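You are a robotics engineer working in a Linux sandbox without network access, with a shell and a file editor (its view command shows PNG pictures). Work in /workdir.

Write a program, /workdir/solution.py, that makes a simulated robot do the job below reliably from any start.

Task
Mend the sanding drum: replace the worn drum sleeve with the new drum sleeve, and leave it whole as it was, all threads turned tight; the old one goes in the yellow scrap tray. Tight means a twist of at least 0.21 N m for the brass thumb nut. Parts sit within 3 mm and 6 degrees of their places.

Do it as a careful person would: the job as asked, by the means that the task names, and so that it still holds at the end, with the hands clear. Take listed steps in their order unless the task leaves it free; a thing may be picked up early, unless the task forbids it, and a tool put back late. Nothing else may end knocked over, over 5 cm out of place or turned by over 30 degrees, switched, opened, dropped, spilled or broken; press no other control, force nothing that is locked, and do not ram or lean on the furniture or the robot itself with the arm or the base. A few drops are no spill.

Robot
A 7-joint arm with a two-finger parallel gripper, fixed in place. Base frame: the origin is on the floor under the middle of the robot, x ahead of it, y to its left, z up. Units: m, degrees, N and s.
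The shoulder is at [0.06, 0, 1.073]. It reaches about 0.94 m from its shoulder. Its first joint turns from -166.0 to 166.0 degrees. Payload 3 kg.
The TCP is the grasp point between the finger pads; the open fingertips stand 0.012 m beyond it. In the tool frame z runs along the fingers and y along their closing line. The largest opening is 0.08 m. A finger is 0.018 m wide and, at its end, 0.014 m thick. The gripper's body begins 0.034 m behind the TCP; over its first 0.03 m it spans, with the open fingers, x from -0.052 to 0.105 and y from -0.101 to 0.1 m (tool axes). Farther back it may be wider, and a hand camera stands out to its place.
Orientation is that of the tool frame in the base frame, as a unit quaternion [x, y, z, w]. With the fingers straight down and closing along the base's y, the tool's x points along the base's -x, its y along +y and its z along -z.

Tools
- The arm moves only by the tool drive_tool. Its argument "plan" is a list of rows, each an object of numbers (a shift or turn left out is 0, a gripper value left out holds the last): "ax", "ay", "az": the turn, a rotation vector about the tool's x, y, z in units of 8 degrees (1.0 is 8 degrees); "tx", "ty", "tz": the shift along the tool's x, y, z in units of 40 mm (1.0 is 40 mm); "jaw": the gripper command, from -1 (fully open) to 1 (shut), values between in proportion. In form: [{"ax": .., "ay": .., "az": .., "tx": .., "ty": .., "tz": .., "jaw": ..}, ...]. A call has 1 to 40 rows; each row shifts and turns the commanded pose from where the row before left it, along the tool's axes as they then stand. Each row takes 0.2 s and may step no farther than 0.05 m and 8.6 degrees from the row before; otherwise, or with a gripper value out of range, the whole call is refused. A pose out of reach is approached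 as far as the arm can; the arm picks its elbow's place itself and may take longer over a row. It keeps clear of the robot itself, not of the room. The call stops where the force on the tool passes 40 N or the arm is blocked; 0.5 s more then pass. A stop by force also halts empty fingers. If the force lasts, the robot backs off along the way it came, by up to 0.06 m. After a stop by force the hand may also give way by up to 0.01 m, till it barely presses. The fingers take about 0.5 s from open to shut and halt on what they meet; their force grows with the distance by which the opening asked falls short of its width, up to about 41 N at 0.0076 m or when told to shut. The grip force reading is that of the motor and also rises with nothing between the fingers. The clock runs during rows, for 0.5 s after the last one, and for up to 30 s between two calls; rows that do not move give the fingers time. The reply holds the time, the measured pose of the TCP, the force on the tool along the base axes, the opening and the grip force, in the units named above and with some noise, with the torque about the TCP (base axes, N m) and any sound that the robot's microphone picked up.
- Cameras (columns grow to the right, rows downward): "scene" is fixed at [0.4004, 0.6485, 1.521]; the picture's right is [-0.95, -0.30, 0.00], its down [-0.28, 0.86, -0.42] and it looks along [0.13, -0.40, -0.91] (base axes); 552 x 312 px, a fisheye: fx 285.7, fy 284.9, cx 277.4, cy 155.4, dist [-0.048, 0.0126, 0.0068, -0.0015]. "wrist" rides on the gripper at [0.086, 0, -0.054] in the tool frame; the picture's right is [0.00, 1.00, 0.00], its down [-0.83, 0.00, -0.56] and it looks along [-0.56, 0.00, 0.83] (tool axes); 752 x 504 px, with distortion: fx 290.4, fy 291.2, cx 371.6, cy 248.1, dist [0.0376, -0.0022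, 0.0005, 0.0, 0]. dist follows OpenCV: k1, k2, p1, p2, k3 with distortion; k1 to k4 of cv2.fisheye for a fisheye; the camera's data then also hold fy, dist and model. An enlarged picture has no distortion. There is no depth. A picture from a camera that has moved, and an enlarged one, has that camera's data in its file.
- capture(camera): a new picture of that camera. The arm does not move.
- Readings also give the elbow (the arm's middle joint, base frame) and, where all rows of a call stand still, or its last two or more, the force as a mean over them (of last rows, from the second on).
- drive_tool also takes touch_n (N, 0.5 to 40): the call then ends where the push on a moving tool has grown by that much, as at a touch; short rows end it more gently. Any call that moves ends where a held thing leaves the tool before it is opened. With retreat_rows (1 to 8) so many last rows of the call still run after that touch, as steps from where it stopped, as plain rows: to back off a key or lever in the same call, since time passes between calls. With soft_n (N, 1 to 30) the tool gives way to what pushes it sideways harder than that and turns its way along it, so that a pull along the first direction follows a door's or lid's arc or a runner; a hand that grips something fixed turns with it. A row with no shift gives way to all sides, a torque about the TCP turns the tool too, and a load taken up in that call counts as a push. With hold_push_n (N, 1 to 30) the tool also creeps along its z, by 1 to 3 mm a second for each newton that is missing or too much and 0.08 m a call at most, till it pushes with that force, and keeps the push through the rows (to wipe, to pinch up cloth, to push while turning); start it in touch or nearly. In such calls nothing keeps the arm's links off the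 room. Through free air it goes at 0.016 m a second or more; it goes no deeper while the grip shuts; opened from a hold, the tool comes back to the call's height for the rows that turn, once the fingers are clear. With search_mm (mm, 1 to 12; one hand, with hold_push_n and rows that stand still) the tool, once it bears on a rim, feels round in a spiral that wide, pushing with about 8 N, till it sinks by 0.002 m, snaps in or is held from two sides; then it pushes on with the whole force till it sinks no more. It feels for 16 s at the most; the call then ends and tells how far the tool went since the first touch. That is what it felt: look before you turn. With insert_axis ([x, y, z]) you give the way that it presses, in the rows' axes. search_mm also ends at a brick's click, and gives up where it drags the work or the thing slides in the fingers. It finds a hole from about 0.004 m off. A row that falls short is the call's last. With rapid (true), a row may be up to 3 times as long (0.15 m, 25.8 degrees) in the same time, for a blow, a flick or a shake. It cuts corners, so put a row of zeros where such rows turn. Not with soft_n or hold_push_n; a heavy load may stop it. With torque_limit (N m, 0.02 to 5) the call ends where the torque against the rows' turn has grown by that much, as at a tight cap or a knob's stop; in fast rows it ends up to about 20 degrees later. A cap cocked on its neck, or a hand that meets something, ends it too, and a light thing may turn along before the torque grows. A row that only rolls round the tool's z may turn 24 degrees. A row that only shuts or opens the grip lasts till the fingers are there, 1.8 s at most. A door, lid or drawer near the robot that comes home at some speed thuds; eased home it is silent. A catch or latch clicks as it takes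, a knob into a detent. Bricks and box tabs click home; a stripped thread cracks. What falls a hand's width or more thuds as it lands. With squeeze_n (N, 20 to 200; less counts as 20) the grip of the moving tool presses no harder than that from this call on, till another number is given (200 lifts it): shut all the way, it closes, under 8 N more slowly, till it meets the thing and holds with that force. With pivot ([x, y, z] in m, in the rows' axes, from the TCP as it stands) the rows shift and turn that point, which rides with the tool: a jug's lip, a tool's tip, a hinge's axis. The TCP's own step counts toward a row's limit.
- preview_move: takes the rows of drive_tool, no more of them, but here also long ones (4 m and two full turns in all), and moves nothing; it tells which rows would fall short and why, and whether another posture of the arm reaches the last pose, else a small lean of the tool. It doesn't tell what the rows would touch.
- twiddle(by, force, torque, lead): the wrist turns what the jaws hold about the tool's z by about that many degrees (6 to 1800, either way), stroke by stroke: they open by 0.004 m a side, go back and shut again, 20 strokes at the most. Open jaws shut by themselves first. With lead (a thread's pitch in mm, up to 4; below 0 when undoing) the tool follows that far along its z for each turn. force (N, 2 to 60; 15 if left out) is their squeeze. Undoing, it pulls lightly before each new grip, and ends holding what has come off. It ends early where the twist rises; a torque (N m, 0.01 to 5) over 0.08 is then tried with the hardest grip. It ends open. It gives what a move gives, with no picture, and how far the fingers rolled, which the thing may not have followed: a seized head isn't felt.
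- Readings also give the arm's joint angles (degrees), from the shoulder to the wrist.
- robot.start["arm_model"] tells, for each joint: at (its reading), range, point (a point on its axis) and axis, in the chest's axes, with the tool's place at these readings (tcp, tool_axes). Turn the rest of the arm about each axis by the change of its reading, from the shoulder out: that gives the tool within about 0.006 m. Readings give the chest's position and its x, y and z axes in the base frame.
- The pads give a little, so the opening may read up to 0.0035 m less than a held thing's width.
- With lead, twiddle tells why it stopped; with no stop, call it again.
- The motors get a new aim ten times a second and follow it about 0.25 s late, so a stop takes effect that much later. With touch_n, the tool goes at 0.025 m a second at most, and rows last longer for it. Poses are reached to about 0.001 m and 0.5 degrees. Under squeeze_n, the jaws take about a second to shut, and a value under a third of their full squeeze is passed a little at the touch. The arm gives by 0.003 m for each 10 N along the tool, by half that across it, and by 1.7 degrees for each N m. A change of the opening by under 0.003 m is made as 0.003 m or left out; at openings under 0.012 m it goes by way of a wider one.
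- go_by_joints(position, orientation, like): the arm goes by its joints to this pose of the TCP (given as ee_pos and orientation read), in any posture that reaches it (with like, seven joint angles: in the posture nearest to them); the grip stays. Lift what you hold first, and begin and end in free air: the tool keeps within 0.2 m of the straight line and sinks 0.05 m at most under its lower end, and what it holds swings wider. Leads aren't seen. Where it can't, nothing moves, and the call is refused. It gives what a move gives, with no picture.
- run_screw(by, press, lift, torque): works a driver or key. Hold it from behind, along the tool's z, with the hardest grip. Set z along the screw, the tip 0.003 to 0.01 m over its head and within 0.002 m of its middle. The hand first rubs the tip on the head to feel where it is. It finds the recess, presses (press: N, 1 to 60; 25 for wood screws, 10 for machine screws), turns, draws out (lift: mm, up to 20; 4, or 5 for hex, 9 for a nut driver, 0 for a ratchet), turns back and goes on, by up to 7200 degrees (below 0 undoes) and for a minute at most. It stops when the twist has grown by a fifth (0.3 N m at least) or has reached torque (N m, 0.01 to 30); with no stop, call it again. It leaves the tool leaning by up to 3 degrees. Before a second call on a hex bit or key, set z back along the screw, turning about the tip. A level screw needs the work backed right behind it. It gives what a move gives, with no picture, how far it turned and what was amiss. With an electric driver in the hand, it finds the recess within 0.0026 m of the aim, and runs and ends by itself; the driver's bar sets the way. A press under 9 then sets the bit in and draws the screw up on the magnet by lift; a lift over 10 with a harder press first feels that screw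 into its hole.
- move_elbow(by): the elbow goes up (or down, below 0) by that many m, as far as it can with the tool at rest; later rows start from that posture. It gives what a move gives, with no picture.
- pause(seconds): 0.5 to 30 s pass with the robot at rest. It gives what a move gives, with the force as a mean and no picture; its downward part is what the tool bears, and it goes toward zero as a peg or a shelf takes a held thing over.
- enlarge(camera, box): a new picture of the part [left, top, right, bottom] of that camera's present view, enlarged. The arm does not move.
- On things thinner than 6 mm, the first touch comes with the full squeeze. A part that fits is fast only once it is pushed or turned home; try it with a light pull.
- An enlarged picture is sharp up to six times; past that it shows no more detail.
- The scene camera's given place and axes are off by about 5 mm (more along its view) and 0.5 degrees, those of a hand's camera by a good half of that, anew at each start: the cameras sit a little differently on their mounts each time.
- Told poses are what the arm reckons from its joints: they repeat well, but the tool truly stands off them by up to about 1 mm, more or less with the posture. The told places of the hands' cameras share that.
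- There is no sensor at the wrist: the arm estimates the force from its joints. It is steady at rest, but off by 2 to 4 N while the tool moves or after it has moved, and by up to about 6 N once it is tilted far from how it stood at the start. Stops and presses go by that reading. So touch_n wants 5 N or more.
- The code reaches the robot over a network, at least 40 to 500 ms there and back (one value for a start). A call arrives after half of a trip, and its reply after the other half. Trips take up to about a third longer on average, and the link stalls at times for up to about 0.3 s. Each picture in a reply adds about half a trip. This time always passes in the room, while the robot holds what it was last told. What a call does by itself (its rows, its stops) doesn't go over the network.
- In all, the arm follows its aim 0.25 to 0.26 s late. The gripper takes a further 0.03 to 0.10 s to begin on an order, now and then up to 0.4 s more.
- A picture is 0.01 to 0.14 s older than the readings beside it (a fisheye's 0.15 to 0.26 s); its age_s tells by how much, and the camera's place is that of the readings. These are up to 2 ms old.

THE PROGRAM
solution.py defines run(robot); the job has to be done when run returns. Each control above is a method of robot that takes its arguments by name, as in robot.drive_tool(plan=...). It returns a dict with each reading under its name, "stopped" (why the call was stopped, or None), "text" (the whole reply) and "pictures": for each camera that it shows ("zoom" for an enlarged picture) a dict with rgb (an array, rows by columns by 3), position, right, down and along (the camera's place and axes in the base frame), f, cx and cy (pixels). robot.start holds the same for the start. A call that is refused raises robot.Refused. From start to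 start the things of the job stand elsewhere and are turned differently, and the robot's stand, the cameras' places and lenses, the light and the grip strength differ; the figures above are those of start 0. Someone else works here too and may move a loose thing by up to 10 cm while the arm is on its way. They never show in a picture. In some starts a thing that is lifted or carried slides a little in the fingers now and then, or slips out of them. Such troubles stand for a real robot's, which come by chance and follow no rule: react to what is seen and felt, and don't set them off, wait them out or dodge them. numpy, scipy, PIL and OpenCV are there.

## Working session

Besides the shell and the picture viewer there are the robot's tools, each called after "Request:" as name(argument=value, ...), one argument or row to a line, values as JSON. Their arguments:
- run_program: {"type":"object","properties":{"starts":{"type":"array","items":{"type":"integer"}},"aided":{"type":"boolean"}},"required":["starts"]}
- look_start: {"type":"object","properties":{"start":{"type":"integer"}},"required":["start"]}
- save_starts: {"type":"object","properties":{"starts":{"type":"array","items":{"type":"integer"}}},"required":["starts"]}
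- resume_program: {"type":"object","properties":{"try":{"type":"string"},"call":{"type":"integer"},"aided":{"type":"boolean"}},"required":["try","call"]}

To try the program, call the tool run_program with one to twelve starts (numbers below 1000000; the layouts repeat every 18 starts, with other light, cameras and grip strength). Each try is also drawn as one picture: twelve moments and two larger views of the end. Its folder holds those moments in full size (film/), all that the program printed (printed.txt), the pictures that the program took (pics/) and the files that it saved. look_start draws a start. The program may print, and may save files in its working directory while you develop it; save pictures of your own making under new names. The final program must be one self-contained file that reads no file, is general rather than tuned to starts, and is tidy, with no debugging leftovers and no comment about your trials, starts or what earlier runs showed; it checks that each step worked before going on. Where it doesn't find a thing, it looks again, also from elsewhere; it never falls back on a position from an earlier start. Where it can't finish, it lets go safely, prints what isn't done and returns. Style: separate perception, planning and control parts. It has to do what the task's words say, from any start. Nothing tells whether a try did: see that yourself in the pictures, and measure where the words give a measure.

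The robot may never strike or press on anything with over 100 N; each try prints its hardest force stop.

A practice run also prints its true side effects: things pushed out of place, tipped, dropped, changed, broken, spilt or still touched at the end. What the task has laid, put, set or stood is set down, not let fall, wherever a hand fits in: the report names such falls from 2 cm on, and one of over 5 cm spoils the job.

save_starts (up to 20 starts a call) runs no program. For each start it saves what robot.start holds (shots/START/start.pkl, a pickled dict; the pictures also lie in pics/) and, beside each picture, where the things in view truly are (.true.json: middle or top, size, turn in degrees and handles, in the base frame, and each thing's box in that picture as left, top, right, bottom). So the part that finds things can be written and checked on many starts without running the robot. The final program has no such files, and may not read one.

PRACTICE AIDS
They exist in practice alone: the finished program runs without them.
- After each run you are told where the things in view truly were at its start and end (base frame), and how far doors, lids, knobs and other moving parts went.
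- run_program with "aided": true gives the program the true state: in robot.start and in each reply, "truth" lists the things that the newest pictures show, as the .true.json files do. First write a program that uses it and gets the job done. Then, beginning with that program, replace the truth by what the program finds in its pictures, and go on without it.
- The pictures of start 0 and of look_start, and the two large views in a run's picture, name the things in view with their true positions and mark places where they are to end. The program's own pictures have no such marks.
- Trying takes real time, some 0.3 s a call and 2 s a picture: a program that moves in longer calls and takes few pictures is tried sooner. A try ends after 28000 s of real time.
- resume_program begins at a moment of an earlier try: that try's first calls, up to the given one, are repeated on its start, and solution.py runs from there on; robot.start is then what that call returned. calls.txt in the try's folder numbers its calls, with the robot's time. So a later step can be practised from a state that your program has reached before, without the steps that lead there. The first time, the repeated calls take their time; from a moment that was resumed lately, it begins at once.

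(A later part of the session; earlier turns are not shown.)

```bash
                    self.arm.feel(self.arm.aim.shifted((self.seat(part).p[2] - below.p[2]) * UP))
                else:
                    spot, yaw = self.free_spot()
                    self.travel(self.tool_for(spot + 0.03 * UP, yaw))
                    self.arm.feel(self.arm.aim.shifted(-0.06 * UP), push=5)
                self.release()
        except Trouble as trouble:
            print(f'  trouble: {trouble}')
        if self.held is not None and not self.arm.holding:
            self.where[self.held] = upright(np.append(self.arm.pose.p[:2], self.where[self.held].p[2]))
            self.held = None
        if self.held is None:
            self.arm.open()
        if self.drum is not None:
            self.arm.follow([self.arm.aim.at_height(max(self.arm.aim.p[2], self.safe_height()))], 0.015)

    def park(self, part):
        self.take(part)
        self.set_down(*self.free_spot())

    def plan_drop_off(self, leans):
        point = self.tray.p + (TRAY_FLOOR + WORN.hold) * UP
        top = self.safe_height() + (0 if self.held else WORN.hold - FINGERTIP)
        return plan_hand(self.reach, point, WIDE_OPEN, self.obstacles(WORN), top, leans)

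    def scrap(self):
        tool = self.plan_drop_off(range(0, 31, 5))
        lean = round(180 - tool.tilt)
        self.take(WORN, lean)
        for _ in range(3):
            before = self.tray
            self.travel(self.reach.within(hand(self.tray.p + 0.23 * UP + 0.03 * direction(tool.yaw), tool.yaw, lean)))
            view = self.eye.wide()
            found = detect_tray(view, self.drum.p[2], self.cover(view))
            if found is None:
                self.find_tray()
            else:
                self.tray = found
                if apart(found.p, before.p) < 0.015:
                    break
            tool = self.plan_drop_off((lean,))
        else:
            raise Trouble('the scrap tray is not to be found')
        self.check_grasp()
        floor = self.tray.p + TRAY_FLOOR * UP
        wanted = self.tool_for(floor, tool.yaw)
        self.set_down(floor + self.reach.within(wanted).p - wanted.p, tool.yaw)
        if not self.in_tray(WORN):
            raise Trouble('the worn sleeve is not in the tray')

    def in_tray(self, part):
        middle = self.tray.local(self.where[part].apply(part.height / 2 * UP))
        return (np.abs(middle) < [TRAY.radius * TRAY.stretch - 0.02, TRAY.radius - 0.02, 0.048]).all()

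    # ---- putting on the drum

    def line_up(self, yaw):
        """Bring the held part upright just over the spindle, measuring both in one picture."""
        part = self.held
        for _ in range(4):
            before = self.drum
            self.travel(self.tool_for(self.drum.p + (SPINDLE_TOP + 0.03) * UP, yaw))
            view = self.eye.close([(DRUM, self.drum), (part.shape, self.arm.pose * self.grasp)], 0.006)
            self.see_grasp(view)
            if not self.see_drum(view):
                self.refind_drum()
            elif apart(before.p, self.drum.p) < 0.003 and (view.tool * self.grasp).tilt < 3:
                break
        else:
            raise Trouble('the drum is not to be found')
        entry = CORE.high + 0.002 if part.body is SLEEVE else SPINDLE_TOP
        self.arm.move(self.tool_for(self.drum.p + (entry + 0.006) * UP, yaw), step=0.01)
        self.check_grasp()
        self.arm.settle(self.tool_for(self.drum.p + (entry + 0.003) * UP, yaw), within=0.0003)

    def lower_on(self, depth, yaw):
        """Lower the held part over the spindle till its underside is at a height over the drum's."""
        for _ in range(3):
            self.line_up(yaw)
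            self.arm.feel(self.tool_for(self.drum.p + (depth - 0.004) * UP, yaw), step=0.003)
            self.check_grasp()
            if (self.arm.pose * self.grasp).p[2] - self.drum.p[2] < depth + 0.002:
                return
            self.arm.move(self.tool_for(self.drum.p + (SPINDLE_TOP + 0.01) * UP, yaw), step=0.01)
        raise Trouble(f'the {self.held.name} does not go on')

    def seated(self, part):
        """Look whether a part sits in its place on the drum."""
        self.travel(hand(self.drum.p + (SPINDLE_TOP + 0.045) * UP, self.ahead))
        view = self.eye.close([(DRUM, self.drum)], 0.006)
        if not self.see_drum(view):
            return False
        found = fit_part(view, part, self.seat(part), 0.004, 0.006, self.cover(view, part), tilts=True)
        if found is None:
            return False
        self.where[part] = stood_up(found)
        error = found.p - self.seat(part).p
        return np.linalg.norm(error[:2]) < 0.002 and abs(error[2]) < 0.0015 and found.tilt < 3

    def fit_on(self, part):
        self.take(part)
        self.lower_on(part.seat, self.ahead)
        self.back_off(self.release())
        if not self.seated(part):
            raise Trouble(f'the {part.name} does not sit in its place')

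    # ---- the thread

    def nut_gap(self):
        return self.where[NUT].p[2] - self.seat(NUT).p[2]

    def stroke_start(self, sense):
        """Where a stroke begins, so that it stays in the middle of the wrist's range."""
        return self.ahead + 35 - sense * self.STROKE / 2

    def grip_nut(self, sense):
        """Wind the open hand back, look at the nut, and grip it by two flats."""
        def grip_pose():
            nut, start = self.where[NUT], self.stroke_start(sense)
            return hand(nut.p + NUT.hold * UP, start + wrap(nut.yaw - start, FLAT))

        self.arm.open(NUT.width + 0.014)
        if np.linalg.norm(self.arm.pose.p - grip_pose().p) > 0.004:
            self.travel(grip_pose().shifted(0.03 * UP))
            if not self.see(NUT):
                self.refind_drum()
                raise Trouble('the nut is not where it was')
            if self.arm.feel(grip_pose(), step=0.005):
                raise Trouble('the fingers met something at the nut')
        else:
            middle = self.stroke_start(0)
            back = wrap(grip_pose().yaw - middle) - wrap(self.arm.aim.yaw - middle)
            if abs(back) > 1:
                self.arm.roll(back)
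        if not self.see(NUT, 0.003, 0.002):
            raise Trouble('the nut is not to be seen between the fingers')
        self.set_drum(Pose(np.append(self.where[NUT].p[:2], self.drum.p[2]), self.drum.R), keep=NUT)
        off = self.arm.pose.inv() * grip_pose()
        if np.linalg.norm(off.p) > 0.0005 or np.degrees(off.R.magnitude()) > 2:
            self.arm.settle(grip_pose(), within=0.0005)
        self.arm.grip(NUT)

    def turn_nut(self, angle, **options):
        """Turn the gripped nut, following its thread; True if the turn was stopped."""
        before = self.arm.pose.yaw
        stopped = self.arm.roll(angle, rise=angle / 360 * PITCH if abs(angle) > 60 else 0.0, **options)
        turned = angle + wrap(self.arm.pose.yaw - before - angle) if not stopped else wrap(self.arm.pose.yaw - before - angle / 2) + angle / 2
        self.where[NUT] = self.where[NUT].turned(turned).shifted(turned / 360 * PITCH * UP)
        return stopped

    def unscrew(self):
        """Turn the nut till it has stopped rising, and lift it off."""
        gaps = []
        for _ in range(30):
            self.grip_nut(+1)
            gaps.append(self.nut_gap())
            if len(gaps) > 2 and gaps[-1] - gaps[-3] < PITCH / 2.5:
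                if gaps[-1] < 0.004:
                    raise Trouble('the nut does not come undone')
                return self.lift(NUT)
            if gaps[-1] < 0.0007:
                self.turn_nut(FLAT, rate=5)
                self.turn_nut(self.STROKE - FLAT)
            else:
                self.turn_nut(self.STROKE)
        raise Trouble('the nut does not come off')

    def start_nut(self):
        """Set the nut on the spindle and turn it, pressing lightly, till the thread draws it down."""
        self.take(NUT)
        self.lower_on(NUT.seat + 0.0095, self.stroke_start(-1))
        self.where[NUT] = stood_up(self.arm.pose * self.grasp)
        self.held = None
        first = self.nut_gap()
        for _ in range(5):
            self.arm.aim = self.arm.pose
            self.arm.move(self.arm.aim.shifted(-0.001 * UP))
            self.turn_nut(-self.STROKE, rate=15, torque_limit=0.4)
            self.grip_nut(-1)
            if self.nut_gap() < first - 0.8 * PITCH:
                return
        raise Trouble('the nut does not take its thread')

    def tighten(self):
        """Run the nut down, then ease it onto its seat till the twist is well over what is asked."""
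        for _ in range(30):
            if not self.arm.holding:
                self.grip_nut(-1)
            free_run = FLAT * np.floor((self.nut_gap() - 0.0005) / PITCH * 360 / FLAT)
            turned = float(np.clip(free_run, 0, self.STROKE))
            stopped = turned > 0 and self.turn_nut(-turned, torque_limit=0.4)
            if turned < self.STROKE or stopped:
                if self.ease_home(self.STROKE - turned + FLAT * stopped):
                    return
            self.arm.open(NUT.width + 0.014)
        raise Trouble('the nut does not get tight')

    def ease_home(self, room):
        """Turn slowly by at most room; True once the nut has borne the twist wanted."""
        self.arm.rest()
        idle, width = self.arm.twist, self.arm.opening
        while room > 0:
            loaded = self.arm.twist - idle > 0.2
            angle = 4.0 if loaded else 16.0
            self.turn_nut(-angle, rate=2 if loaded else 4, torque_limit=0.3)
            room -= angle
            width = min(width, self.arm.opening)
            if self.arm.twist - idle > 0.4 or self.arm.opening - width > 0.0003:
                self.arm.rest()
                twist = self.arm.twist
                self.arm.open(NUT.width + 0.014)
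                self.arm.rest()
                return twist - self.arm.twist > 0.28
        return False

    def inspect(self):
        self.arm.open()
        self.back_off(NUT)
        if not self.seated(NUT):
            raise GiveUp('the nut does not sit on the washer')
        self.arm.move(self.reach.within(self.arm.aim.shifted(0.1 * UP - 0.1 * direction(self.ahead))))


def run(robot):
    job = Job(robot)
    steps = job.steps()
    for number, (name, step) in enumerate(steps):
        print(name)
        try:
            job.attempt(step)
        except (GiveUp, robot.Refused) as reason:
            job.let_go()
            print(f'Stopped: {reason}. Not done: ' + '; '.join(name for name, _ in steps[number:]) + '.')
            return
    print('Done: the new sleeve is on, the nut is tight and the worn sleeve is in the scrap tray.')
EOF
python3 - <<'EOF'
import re
s=open('/workdir/dev/main.py').read()
s=s.replace('''    def set_drum(self, pose):
        for part in [part for part in self.where if self.on_drum(part)]:''','''    def set_drum(self, pose, keep=None):
        """Note a new pose of the drum, and move the parts on it along."""
        for part in [part for part in self.where if self.on_drum(part) and part is not keep]:''')
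open('/workdir/dev/main.py','w').write(s)
EOF
cat > dev/t_detect.py <<'EOF'
import sys,pickle,glob,time,json; sys.path.insert(0,'dev')
from main import *
np.set_printoptions(suppress=True, precision=1, linewidth=200)
I=Pose(np.zeros(3),Rot.identity())
def mk(pic,p,q,w,mount=I): return View(pic,Pose(np.array(p),Rot.from_quat(q)).inv()*told_camera(pic),w,mount)
def test(tag,v,things):
    T={t['name']:t for t in things if 'centre' in t}; tray=[t for t in things if 'top' in t][0]
    c=np.array(T['brass thumb nut']['centre'][:2]+[0.757]); t0=time.time()
    d=detect_drum(v); t1=time.time()
    s=f'{tag}: drum '+('-' if d is None else f'{(d.p-c)*1e3} q{agreement(v,WHOLE_DRUM,d):.2f}')+f' {t1-t0:.1f}s'
    tr=detect_tray(v,0.757); t2=time.time()
    s+=' | tray '+('-' if tr is None else f"{(tr.p-np.array(tray['top'][:2]+[0.757]))*1e3} q{agreement(v,(TRAY,),tr):.2f}")+f' {t2-t1:.1f}s'
    n=detect_standing(v,NEW,c,(0.74,0.757,0.773)); t3=time.time()
    s+=' | new '+' '.join(f"{(x.p-np.array(T['new drum sleeve']['centre'][:2]+[0.757]))*1e3} q{agreement(v,NEW.shape,x):.2f}" for x in n[:1])+f' n={len(n)} {t3-t2:.1f}s'
    print(s)
if __name__=='__main__':
    for i in range(18):
        d=pickle.load(open(f'shots/{i}/start.pkl','rb'))
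        test(i,mk(d['pictures']['wrist'],d['ee_pos'],d['orientation'],0.08),json.load(open(f'shots/{i}/pics/000_scene.true.json'))['things'])
    for d in sorted(glob.glob('runs/013_*')):
        r=pickle.load(open(d+'/recs.pkl','rb'))[0]
        test(d[-7:],mk(r['pic'],r['p'],r['q'],r['w']),json.load(open(f'shots/{d.split("start")[1]}/pics/000_scene.true.json'))['things'])
EOF
python3 dev/t_detect.py
```

```text
0: drum - 0.1s | tray - 0.0s | new [ 2.7  2.  -2.6] q0.92 n=3 0.4s
1: drum [-4.2  1.5 -1.3] q0.94 0.1s | tray [-5.4 -1.8  1.8] q1.00 0.0s | new [ 0.6 -0.3 -5.1] q0.97 n=3 0.4s
2: drum [-5.1 -0.5  3.2] q0.95 0.1s | tray - 0.0s | new [-5.4 -1.   4.3] q0.96 n=6 0.4s
3: drum [-0.2  1.3 -2.2] q0.92 0.1s | tray [-3.7 -0.5  1. ] q1.00 0.0s | new [-0.6  0.6 -1.4] q0.97 n=3 0.4s
4: drum [-3.2  0.  -6.3] q0.95 0.1s | tray [ -7.5  -9.7 -25.1] q0.98 0.0s | new [ 1.8  1.5 -9.9] q0.90 n=3 0.4s
5: drum [-2.4 -1.1  1.3] q0.92 0.1s | tray [-7.6 -3.8  4.8] q0.99 0.0s | new [-1.9 -2.1  1.5] q1.00 n=3 0.3s
6: drum [ 0.3  5.9 -0.7] q0.91 0.1s | tray [ -2.6 -19.7  24. ] q0.80 0.0s | new [ 3.4  4.2 -4. ] q0.97 n=5 0.4s
7: drum [0.2 2.7 3.5] q0.94 0.1s | tray - 0.0s | new [4.6 4.8 0.7] q0.86 n=3 0.4s
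8: drum [ 1.3 -2.7 -6.8] q0.94 0.1s | tray [-1.4 -1.7 -4.4] q1.00 0.0s | new [ 1.  -3.1 -6.7] q0.78 n=4 0.3s
9: drum [-6.9  0.6  6. ] q0.94 0.1s | tray - 0.0s | new [-6.3  0.6  4.9] q0.89 n=4 0.4s
10: drum [-0.2 -5.9 -0.1] q0.96 0.2s | tray [  3. -15.  13.] q0.93 0.0s | new [ 0.3 -7.5 -2. ] q0.83 n=3 0.4s
11: drum [ 6.4 -3.2 -2.7] q0.93 0.1s | tray [ 3.9 -4.9  1.6] q0.92 0.0s | new [15.9 -7.5 -7.8] q0.93 n=3 0.4s
12: drum - 0.0s | tray - 0.0s | new [5.5 4.9 3.7] q0.90 n=4 0.4s
13: drum [-4.7 -3.6 -2.4] q0.85 0.1s | tray [-5.3 -3.1 -6.2] q0.92 0.0s | new [-0.6 -0.7 -5.3] q0.90 n=3 0.3s
14: drum [ 1.8  2.9 -0.7] q0.90 0.1s | tray [-4.1 -0.3  3. ] q0.99 0.0s | new [ 4.   1.4 -2. ] q0.92 n=2 0.3s
15: drum [ 5.6 -2.2 -3.6] q0.95 0.1s | tray - 0.0s | new [ 6.2 -2.2 -3.6] q0.89 n=3 0.3s
16: drum [ 3.3 -2.1  2. ] q0.89 0.1s | tray [-8.5 -5.6  8.4] q0.99 0.0s | new [14.  -5.1 -1.3] q0.88 n=3 0.4s
17: drum [ 5.4  0.2 -2.8] q0.90 0.1s | tray [-2.7 -4.1  2.4] q1.00 0.0s | new [ 5.6 -1.2 -3. ] q0.96 n=6 0.5s
start10: drum [ 2.6 -5.8 -0.9] q0.93 0.3s | tray [ 4.2  4.3 -6.4] q1.00 0.0s | new [ 1.3 -7.8 -0.8] q0.78 n=6 0.6s
start12: drum [0.9 3.1 4.2] q0.95 0.2s | tray [ 1.  11.6 -1.7] q1.00 0.0s | new [2.3 3.  3.4] q0.83 n=6 0.6s
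start13: drum [-0.9 -1.9 -1.2] q0.92 0.1s | tray [  5.    5.2 -11.3] q1.00 0.0s | new [ 0.5 -3.  -1.4] q0.79 n=5 0.6s
_start2: drum [-3.2 -4.   3.4] q0.93 0.2s | tray [-3.1  4.4 -3.1] q1.00 0.0s | new [-3.7 -4.5  4.6] q0.90 n=6 0.6s
_start5: drum [-2.7 -6.5  3.7] q0.94 0.2s | tray [-2.9  1.9 -3.5] q1.00 0.0s | new [-3.5 -7.2  5. ] q0.83 n=3 0.6s
_start7: drum [-2.6  3.2  3.1] q0.93 0.1s | tray [-4.9  7.7 -1.8] q0.74 0.0s | new [-0.9  3.5  2.7] q0.74 n=5 0.7s
_start8: drum [ 0.8 -1.7 -5.7] q0.96 0.3s | tray [  6.3   4.4 -11.8] q1.00 0.0s | new [ 0.3 -1.7 -5.1] q0.73 n=3 0.6s
_start9: drum [-6.1 -3.   4.5] q0.91 0.2s | tray [-8.   1.9  1.2] q1.00 0.0s | new [-6.5 -4.1  4.1] q0.80 n=3 0.7s
```

```bash
cd /workdir && ls && ls dev && wc -l dev/main.py && sed -n 1,420p dev/main.py
```

```text
dev
pics
runs
shots
solution.py
start0
work
cal1.py
cal2.py
cal3.py
cal4.py
cal5.py
e1.py
e10.py
e2.py
e3.py
e4.py
e5.py
e6.py
e7.py
e8.py
e9.py
lib0.py
lib1.py
main.py
mont.py
t_detect.py
vis.py
1332 dev/main.py
"""Replace the sleeve of a sanding drum.

The nut and the washer come off and are parked, the worn sleeve goes in the scrap
tray, and the new sleeve, the washer and the nut go back on; the nut is turned tight.

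Sections: models, perception, planning, control, and the job that ties them together.
Lengths are in m and angles in degrees, unless a name says otherwise.
"""
from dataclasses import dataclass

import cv2
import numpy as np
from scipy.ndimage import gaussian_filter1d
from scipy.optimize import least_squares
from scipy.spatial.transform import Rotation as Rot


class Trouble(Exception):
    """A step did not work; it may be tried again."""


class GiveUp(Exception):
    """The job cannot be finished."""


# ======================================================================== models

UP = np.array([0.0, 0.0, 1.0])


def wrap(angle, period=360.0):
    return (angle + period / 2) % period - period / 2


def direction(yaw):
    return np.array([np.cos(np.radians(yaw)), np.sin(np.radians(yaw)), 0.0])


def bearing(vector):
    return float(np.degrees(np.arctan2(vector[1], vector[0])))


def apart(a, b):
    """Horizontal distance of two points."""
    return float(np.linalg.norm(a[:2] - b[:2]))


@dataclass(frozen=True)
class Pose:
    p: np.ndarray
    R: Rot

    def __mul__(self, other):
        return Pose(self.apply(other.p), self.R * other.R)

    def inv(self):
        return Pose(-self.R.inv().apply(self.p), self.R.inv())

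    def apply(self, points):
        return points @ self.R.as_matrix().T + self.p

    def local(self, points):
        return (points - self.p) @ self.R.as_matrix()

    def shifted(self, shift):
        return Pose(self.p + shift, self.R)

    def at_height(self, z):
        return self.shifted((z - self.p[2]) * UP)

    def turned(self, angle):
        """Turned on the spot about the vertical."""
        return Pose(self.p, Rot.from_euler('z', angle, degrees=True) * self.R)

    def nudged(self, change):
        """Changed by a shift and a rotation vector (radians) about the pose's own axes."""
        return Pose(self.p + change[:3], self.R * Rot.from_rotvec(change[3:]))

    @property
    def axis(self):
        return self.R.apply(UP)

    @property
    def yaw(self):
        return bearing(self.R.apply([0.0, 1.0, 0.0])) - 90.0

    @property
    def tilt(self):
        return float(np.degrees(np.arccos(np.clip(self.axis[2], -1, 1))))


def upright(position, yaw=0.0):
    return Pose(np.array(position, float), Rot.from_euler('z', yaw, degrees=True))


@dataclass(frozen=True)
class Prism:
    """A round, many-sided or rectangular section of a thing, along the thing's z."""
    radius: float          # to the flats, if it has any
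    low: float
    high: float
    bore: float = 0.0
    sides: int = 0         # 0 is round
    stretch: float = 1.0   # length over width of a rectangle
    foot: bool = True      # whether its lower edge shows

    def raised(self, by):
        return Prism(self.radius, self.low + by, self.high + by, self.bore, self.sides, self.stretch, self.foot)


@dataclass(frozen=True)
class Part:
    """A loose part; its origin is the middle of its underside."""
    name: str
    body: Prism
    seat: float            # height of its place on the drum, over the drum's underside
    hold: float            # height of the TCP over its underside when it is gripped
    squeeze: float
    redness: tuple = (-99, 99)
    yellowness: tuple = (-99, 99)

    @property
    def shape(self):
        return (self.body,)

    @property
    def height(self):
        return self.body.high

    @property
    def width(self):
        return 2 * self.body.radius


HARD, GENTLE = 200, 20
SLEEVE = Prism(0.0271, 0.0, 0.074, bore=0.0251)
NUT = Part('nut', Prism(0.016, 0.0, 0.016, bore=0.00525, sides=12), 0.115, 0.0145, HARD, yellowness=(18, 99))
WASHER = Part('washer', Prism(0.0275, 0.0, 0.009, bore=0.0055), 0.106, 0.0135, HARD, redness=(-12, 12))
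WORN = Part('worn sleeve', SLEEVE, 0.031, 0.069, GENTLE, redness=(-12, 13))
NEW = Part('new sleeve', SLEEVE, 0.031, 0.069, GENTLE, redness=(13, 99))

BASE = Prism(0.060, 0.0, 0.016, sides=4, foot=False)
FLANGE = Prism(0.0275, 0.027, 0.031, foot=False)
CORE = Prism(0.0245, 0.031, 0.1035)
SPINDLE = Prism(0.0048, 0.1055, 0.1275)
DRUM = (BASE, FLANGE, CORE, SPINDLE)
CAP = (WASHER.body.raised(WASHER.seat), Prism(0.016, 0.115, 0.131, bore=0.00525, sides=12, foot=False))
WHOLE_DRUM = (BASE, SLEEVE.raised(WORN.seat)) + CAP
TRAY = Prism(0.060, 0.0, 0.035, sides=4, stretch=1.25, foot=False)
TRAY_FLOOR = 0.004
BOARD_THICKNESS = 0.017
SPINDLE_TOP = 0.129
PITCH = 0.0015
FLAT = 30.0                # from one flat of the nut to the next

FINGERTIP = 0.012          # beyond the TCP
WIDE_OPEN = 0.08


# ==================================================================== perception

class View:
    """A picture of the hand camera, with the camera's corrected pose."""

    def __init__(self, picture, camera_in_tool, opening, mount):
        self.rgb = picture['rgb']
        smooth = cv2.GaussianBlur(self.rgb.astype(np.float32) / 255, (0, 0), 0.8)
        self.lab = cv2.cvtColor(smooth, cv2.COLOR_RGB2Lab)
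        self.f = np.array([picture['f'], picture.get('fy', picture['f'])], float)
        self.centre = np.array([picture['cx'], picture['cy']], float)
        self.dist = np.array(picture.get('dist', np.zeros(5)), float)
        self.told = told_camera(picture)
        self.tool = self.told * camera_in_tool.inv()
        self.camera = self.told * mount
        self.opening = opening
        self.fields = {}

    def project(self, points, camera=None):
        q = (camera or self.camera).local(points)
        xy = q[..., :2] / np.maximum(q[..., 2:], 1e-3)
        r2 = np.minimum((xy ** 2).sum(-1, keepdims=True), 4.0)
        return xy * (1 + r2 * (self.dist[0] + r2 * self.dist[1])) * self.f + self.centre

    def on_level(self, pixels, z):
        """Where the pixels' rays meet the height z; None if one of them does not."""
        seen = (pixels - self.centre) / self.f
        xy = seen
        for _ in range(4):
            r2 = (xy ** 2).sum(-1, keepdims=True)
            xy = seen / (1 + r2 * (self.dist[0] + r2 * self.dist[1]))
        rays = self.camera.R.apply(np.column_stack([xy, np.ones(len(xy))]))
        if rays[:, 2].max() > -0.15:
            return None
        return self.camera.p + rays * ((z - self.camera.p[2]) / rays[:, 2:])

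    def shows(self, points):
        """Which points lie in the picture and not behind a finger."""
        px = self.project(points)
        shown = ((px > 3) & (px < np.array(self.rgb.shape[1::-1]) - 4)).all(-1)
        eye, local = self.tool.local(self.camera.p), self.tool.local(points)
        for x in (0.010, 0.0, -0.010):
            along = (x - eye[0]) / np.minimum(local[..., :1] - eye[0], -1e-6)
            q = eye + along * (local - eye)
            out = np.abs(q[..., 1]) - self.opening / 2
            finger = (q[..., 2] < FINGERTIP + 0.001) & (out > 0) & (out < 0.016 - 1.2 * np.minimum(q[..., 2], 0))
            shown &= ~(finger & (along[..., 0] < 1))
        return shown

    def edge_field(self, blur):
        """Edge directions as doubled angles, weighted so that all clear edges count alike."""
        blur = round(max(blur, 0.5), 1)
        if blur not in self.fields:
            self.fields[blur] = cv2.GaussianBlur(edge_directions(self.lab), (0, 0), blur)
        return self.fields[blur]


def told_camera(picture):
    axes = np.column_stack([picture['right'], picture['down'], picture['along']])
    return Pose(np.array(picture['position'], float), Rot.from_matrix(axes))


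def sample(image, pixels):
    pixels = pixels.astype(np.float32)
    return cv2.remap(image, pixels[..., 0], pixels[..., 1], cv2.INTER_LINEAR, borderMode=cv2.BORDER_REPLICATE)


def edge_directions(lab):
    lab = cv2.GaussianBlur(lab, (0, 0), 0.7)
    gx, gy = cv2.Sobel(lab, -1, 1, 0, scale=0.125), cv2.Sobel(lab, -1, 0, 1, scale=0.125)
    xx, xy, yy = (gx * gx).sum(2), (gx * gy).sum(2), (gy * gy).sum(2)
    return np.dstack([xx - yy, 2 * xy]) / (xx + yy + 1.0)[..., None]


def doubled(normals):
    return np.column_stack([normals[:, 0] ** 2 - normals[:, 1] ** 2, 2 * normals[:, 0] * normals[:, 1]])


def rim(radius, z, sides=0, stretch=1.0):
    """Points on a level outline, with their tangents."""
    count = int(np.clip(radius / 0.00035, 24, 84))
    each = count // sides if sides else 1
    angles = np.repeat(np.linspace(0, 2 * np.pi, sides or count, endpoint=False), each)
    out = np.column_stack([np.cos(angles), np.sin(angles), 0 * angles])
    tangents = np.cross(UP, out)
    points = out * radius
    if sides:
        points += tangents * np.tile(np.linspace(-0.8, 0.8, each), sides)[:, None] * radius * np.tan(np.pi / sides)
    return points * [stretch, 1, 1] + z * UP, tangents


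def prism_edges(prism, eye):
    """The edges of a prism that face an eye in the prism's own frame."""
    top, bottom = (prism.high, prism.low) if eye[2] > prism.low else (prism.low, prism.high)
    edges = [rim(prism.radius, top, prism.sides, prism.stretch)]
    if prism.bore:
        edges.append(rim(prism.bore, top))
    if prism.foot:
        points, tangents = rim(prism.radius, bottom, prism.sides, prism.stretch)
        front = ((eye - points) * np.cross(tangents, UP)).sum(1) > 0.1 * np.linalg.norm(eye - points, axis=1)
        edges.append((points[front], tangents[front]))
    distance = np.hypot(*eye[:2])
    if not prism.sides and distance > 1.1 * prism.radius:
        heights = np.linspace(prism.low, prism.high, int((prism.high - prism.low) / 0.003) + 3)[1:-1, None]
        for side in (-1, 1):
            flank = direction(bearing(eye) + side * np.degrees(np.arccos(prism.radius / distance)))
            edges.append((prism.radius * flank + heights * UP, np.tile(UP, (len(heights), 1))))
    return np.vstack([e[0] for e in edges]), np.vstack([e[1] for e in edges])


def hidden_by(prism, points, eye, margin):
    """Which points the prism, taken as round and solid, hides from the eye."""
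    sight = eye - points
    rise = np.where(np.abs(sight[:, 2]) < 1e-6, 1e-6, sight[:, 2])
    first, last = np.sort([(prism.low + 3e-4 - points[:, 2]) / rise, (prism.high - 3e-4 - points[:, 2]) / rise], axis=0)
    first, last = np.maximum(first, 0), np.minimum(last, 1)
    nearest = -(points[:, :2] * sight[:, :2]).sum(1) / np.maximum((sight[:, :2] ** 2).sum(1), 1e-12)
    closest = points[:, :2] + np.clip(nearest, first, last)[:, None] * sight[:, :2]
    return (first < last) & (np.linalg.norm(closest, axis=1) < prism.radius + margin)


def outline(view, shape, pose, cover=()):
    """Visible edge points and tangents of a shape, in its own frame. cover: other (shape, pose) pairs."""
    eye = pose.local(view.camera.p)
    all_points, all_tangents = [], []
    for prism in shape:
        points, tangents = prism_edges(prism, eye)
        world = pose.apply(points)
        seen = view.shows(world)
        for other in shape:
            if other is not prism:
                seen &= ~hidden_by(other, points, eye, 3e-4)
        for other_shape, other_pose in cover:
            for other in other_shape:
                seen &= ~hidden_by(other, other_pose.local(world), other_pose.local(view.camera.p), 1e-3)
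        all_points.append(points[seen])
        all_tangents.append(tangents[seen])
    return np.vstack(all_points), np.vstack(all_tangents)


def in_picture(view, pose, points, tangents):
    """Pixels, and normals in the picture, of edge points."""
    px = view.project(pose.apply(points))
    along = view.project(pose.apply(points + 1e-4 * tangents)) - px
    along /= np.maximum(np.linalg.norm(along, axis=1, keepdims=True), 1e-9)
    return px, along[:, ::-1] * [1, -1]


def nearest_edges(view, px, normals, reach):
    """For each pixel the best edge along its normal: its offset and its strength."""
    steps = np.arange(-reach - 3, reach + 3.01, 0.5)
    lines = px[:, None] + steps[:, None] * normals[:, None]
    along = (normals[:, ::-1] * [1, -1])[:, None]
    profile = np.mean([sample(view.lab, lines + k * along) for k in range(-2, 3)], axis=0)
    slope = 2 * np.linalg.norm(gaussian_filter1d(profile, 1.2, axis=1, order=1), axis=2)
    before, here, after, steps = slope[:, :-2], slope[:, 1:-1], slope[:, 2:], steps[1:-1]
    peak = (here >= before) & (here > after) & (np.abs(steps) <= reach)
    merit = peak * np.sqrt(here) * np.exp(-(steps / reach) ** 2)
    best = (np.arange(len(px)), merit.argmax(1))
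    bend = np.minimum(before[best] - 2 * here[best] + after[best], -1e-9)
    found = peak[best]
    return found * (steps[best[1]] + 0.25 * (before[best] - after[best]) / bend), found * here[best]


def agreement(view, shape, pose, cover=()):
    """How well the picture bears out the shape at this pose: about 0 by chance, 1 at best."""
    points, tangents = outline(view, shape, pose, cover)
    if len(points) < 30:
        return 0.0
    px, normals = in_picture(view, pose, points, tangents)
    offset, strength = nearest_edges(view, px, normals, 3)
    aligned = (sample(view.edge_field(0.5), px[None])[0] * doubled(normals)).sum(1)
    return float(np.mean((strength > 0.5) & (np.abs(offset) < 1.3) & (aligned > 0.15)))


def sweep(view, shape, pose, span, rise, cover=()):
    """The best of all shifts of a shape within span sideways and rise up or down."""
    points, tangents = outline(view, shape, pose, cover)
    if len(points) < 30:
        return pose
    pick = np.linspace(0, len(points) - 1, min(len(points), 120)).astype(int)
    px, normals = in_picture(view, pose, points[pick], tangents[pick])
    world = pose.apply(points[pick])
    ray = world.mean(0) - view.camera.p
    pixel = np.linalg.norm(ray) / view.f[0]
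    step = max(2.5 * pixel, span / 20)
    size = np.linalg.norm(px - px.mean(0), axis=1).mean()
    levels = int(np.ceil(rise * size * pixel / (step * max(abs(ray[2]), 0.02))))
    side = np.arange(-np.ceil(span / step), np.ceil(span / step) + 1) * step
    grid = np.stack(np.meshgrid(side, side, [0.0]), -1).reshape(-1, 3)
    field, wanted = view.edge_field(0.6 * step / pixel), doubled(normals)
    best_score, best_shift = -np.inf, None
    for dz in np.linspace(-rise, rise, 2 * levels + 1):
        shifts = grid + ray * dz / min(ray[2], -0.02)
        scores = (sample(field, view.project(world + shifts[:, None])) * wanted).sum((1, 2))
        if scores.max() > best_score:
            best_score, best_shift = scores.max(), shifts[scores.argmax()]
    return pose.shifted(best_shift)


LEVEL, SHIFT, TILT, SPIN = (0, 1), (0, 1, 2), (3, 4), (5,)


def refine(view, shape, pose, free, cover=(), reaches=(8, 5, 3, 2, 2)):
    """Pull the shape's outline onto the picture's edges, changing only the free coordinates."""
    spread = np.eye(6)[:, list(free)] * np.array([0.001] * 3 + [0.03] * 3)[:, None]
    for reach in reaches:
        points, tangents = outline(view, shape, pose, cover)
        if len(points) < 30:
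            break
        px, normals = in_picture(view, pose, points, tangents)
        offset, strength = nearest_edges(view, px, normals, reach)
        weight = np.clip(strength / 3, 0, 1)

        def misfit(x):
            moved = view.project(pose.nudged(spread @ x).apply(points)) - px
            return np.append(((moved * normals).sum(1) - offset) * weight, 0.1 * x)

        solved = least_squares(misfit, np.zeros(len(free)), loss='cauchy', f_scale=reach / 4, max_nfev=10)
        pose = pose.nudged(spread @ solved.x)
    return pose


def fit(view, shape, guesses, free, span, rise=0.0, cover=(), least=0.6):
    """The shape's pose near one of the guesses, or None if the picture does not show it there."""
    best_score, best = least, None
    for guess in guesses:
        pose = sweep(view, shape, guess, span, rise, cover) if span else guess
        pose = refine(view, shape, pose, free, cover)
        score = agreement(view, shape, pose, cover)
        if score > best_score:
            best_score, best = score, pose
        if score > 0.9:
            break
    return best


def has_colour(view, part, pose):
    corners = np.vstack([rim(0.9 * part.body.radius, z)[0] for z in (0, part.height)])
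    mask = np.zeros(view.lab.shape[:2], np.uint8)
    cv2.fillConvexPoly(mask, cv2.convexHull(view.project(pose.apply(corners)).astype(np.int32)), 1)
    if not mask.any():
        return False
    _, red, yellow = np.percentile(view.lab[mask > 0], 60, axis=0)
    return part.redness[0] < red < part.redness[1] and part.yellowness[0] < yellow < part.yellowness[1]


def fit_part(view, part, guess, span, rise, cover=(), tilts=False):
    """A part near its expected pose, or None."""
    guesses = [guess]
    free = SHIFT + (TILT if tilts else ())
    if part.body.sides:
        guesses = [guess.nudged([0, 0, 0, 0, 0, np.radians(a)]) for a in (0, FLAT / 3, -FLAT / 3)]
        free += SPIN
    pose = fit(view, part.shape, guesses, free, span, rise, cover)
    return pose if pose is not None and has_colour(view, part, pose) else None


def fit_held(view, part, guess):
    """A part in the fingers; it may have swung about their closing line."""
    pose = fit_part(view, part, guess, 0.004, 0.004, tilts=True)
```

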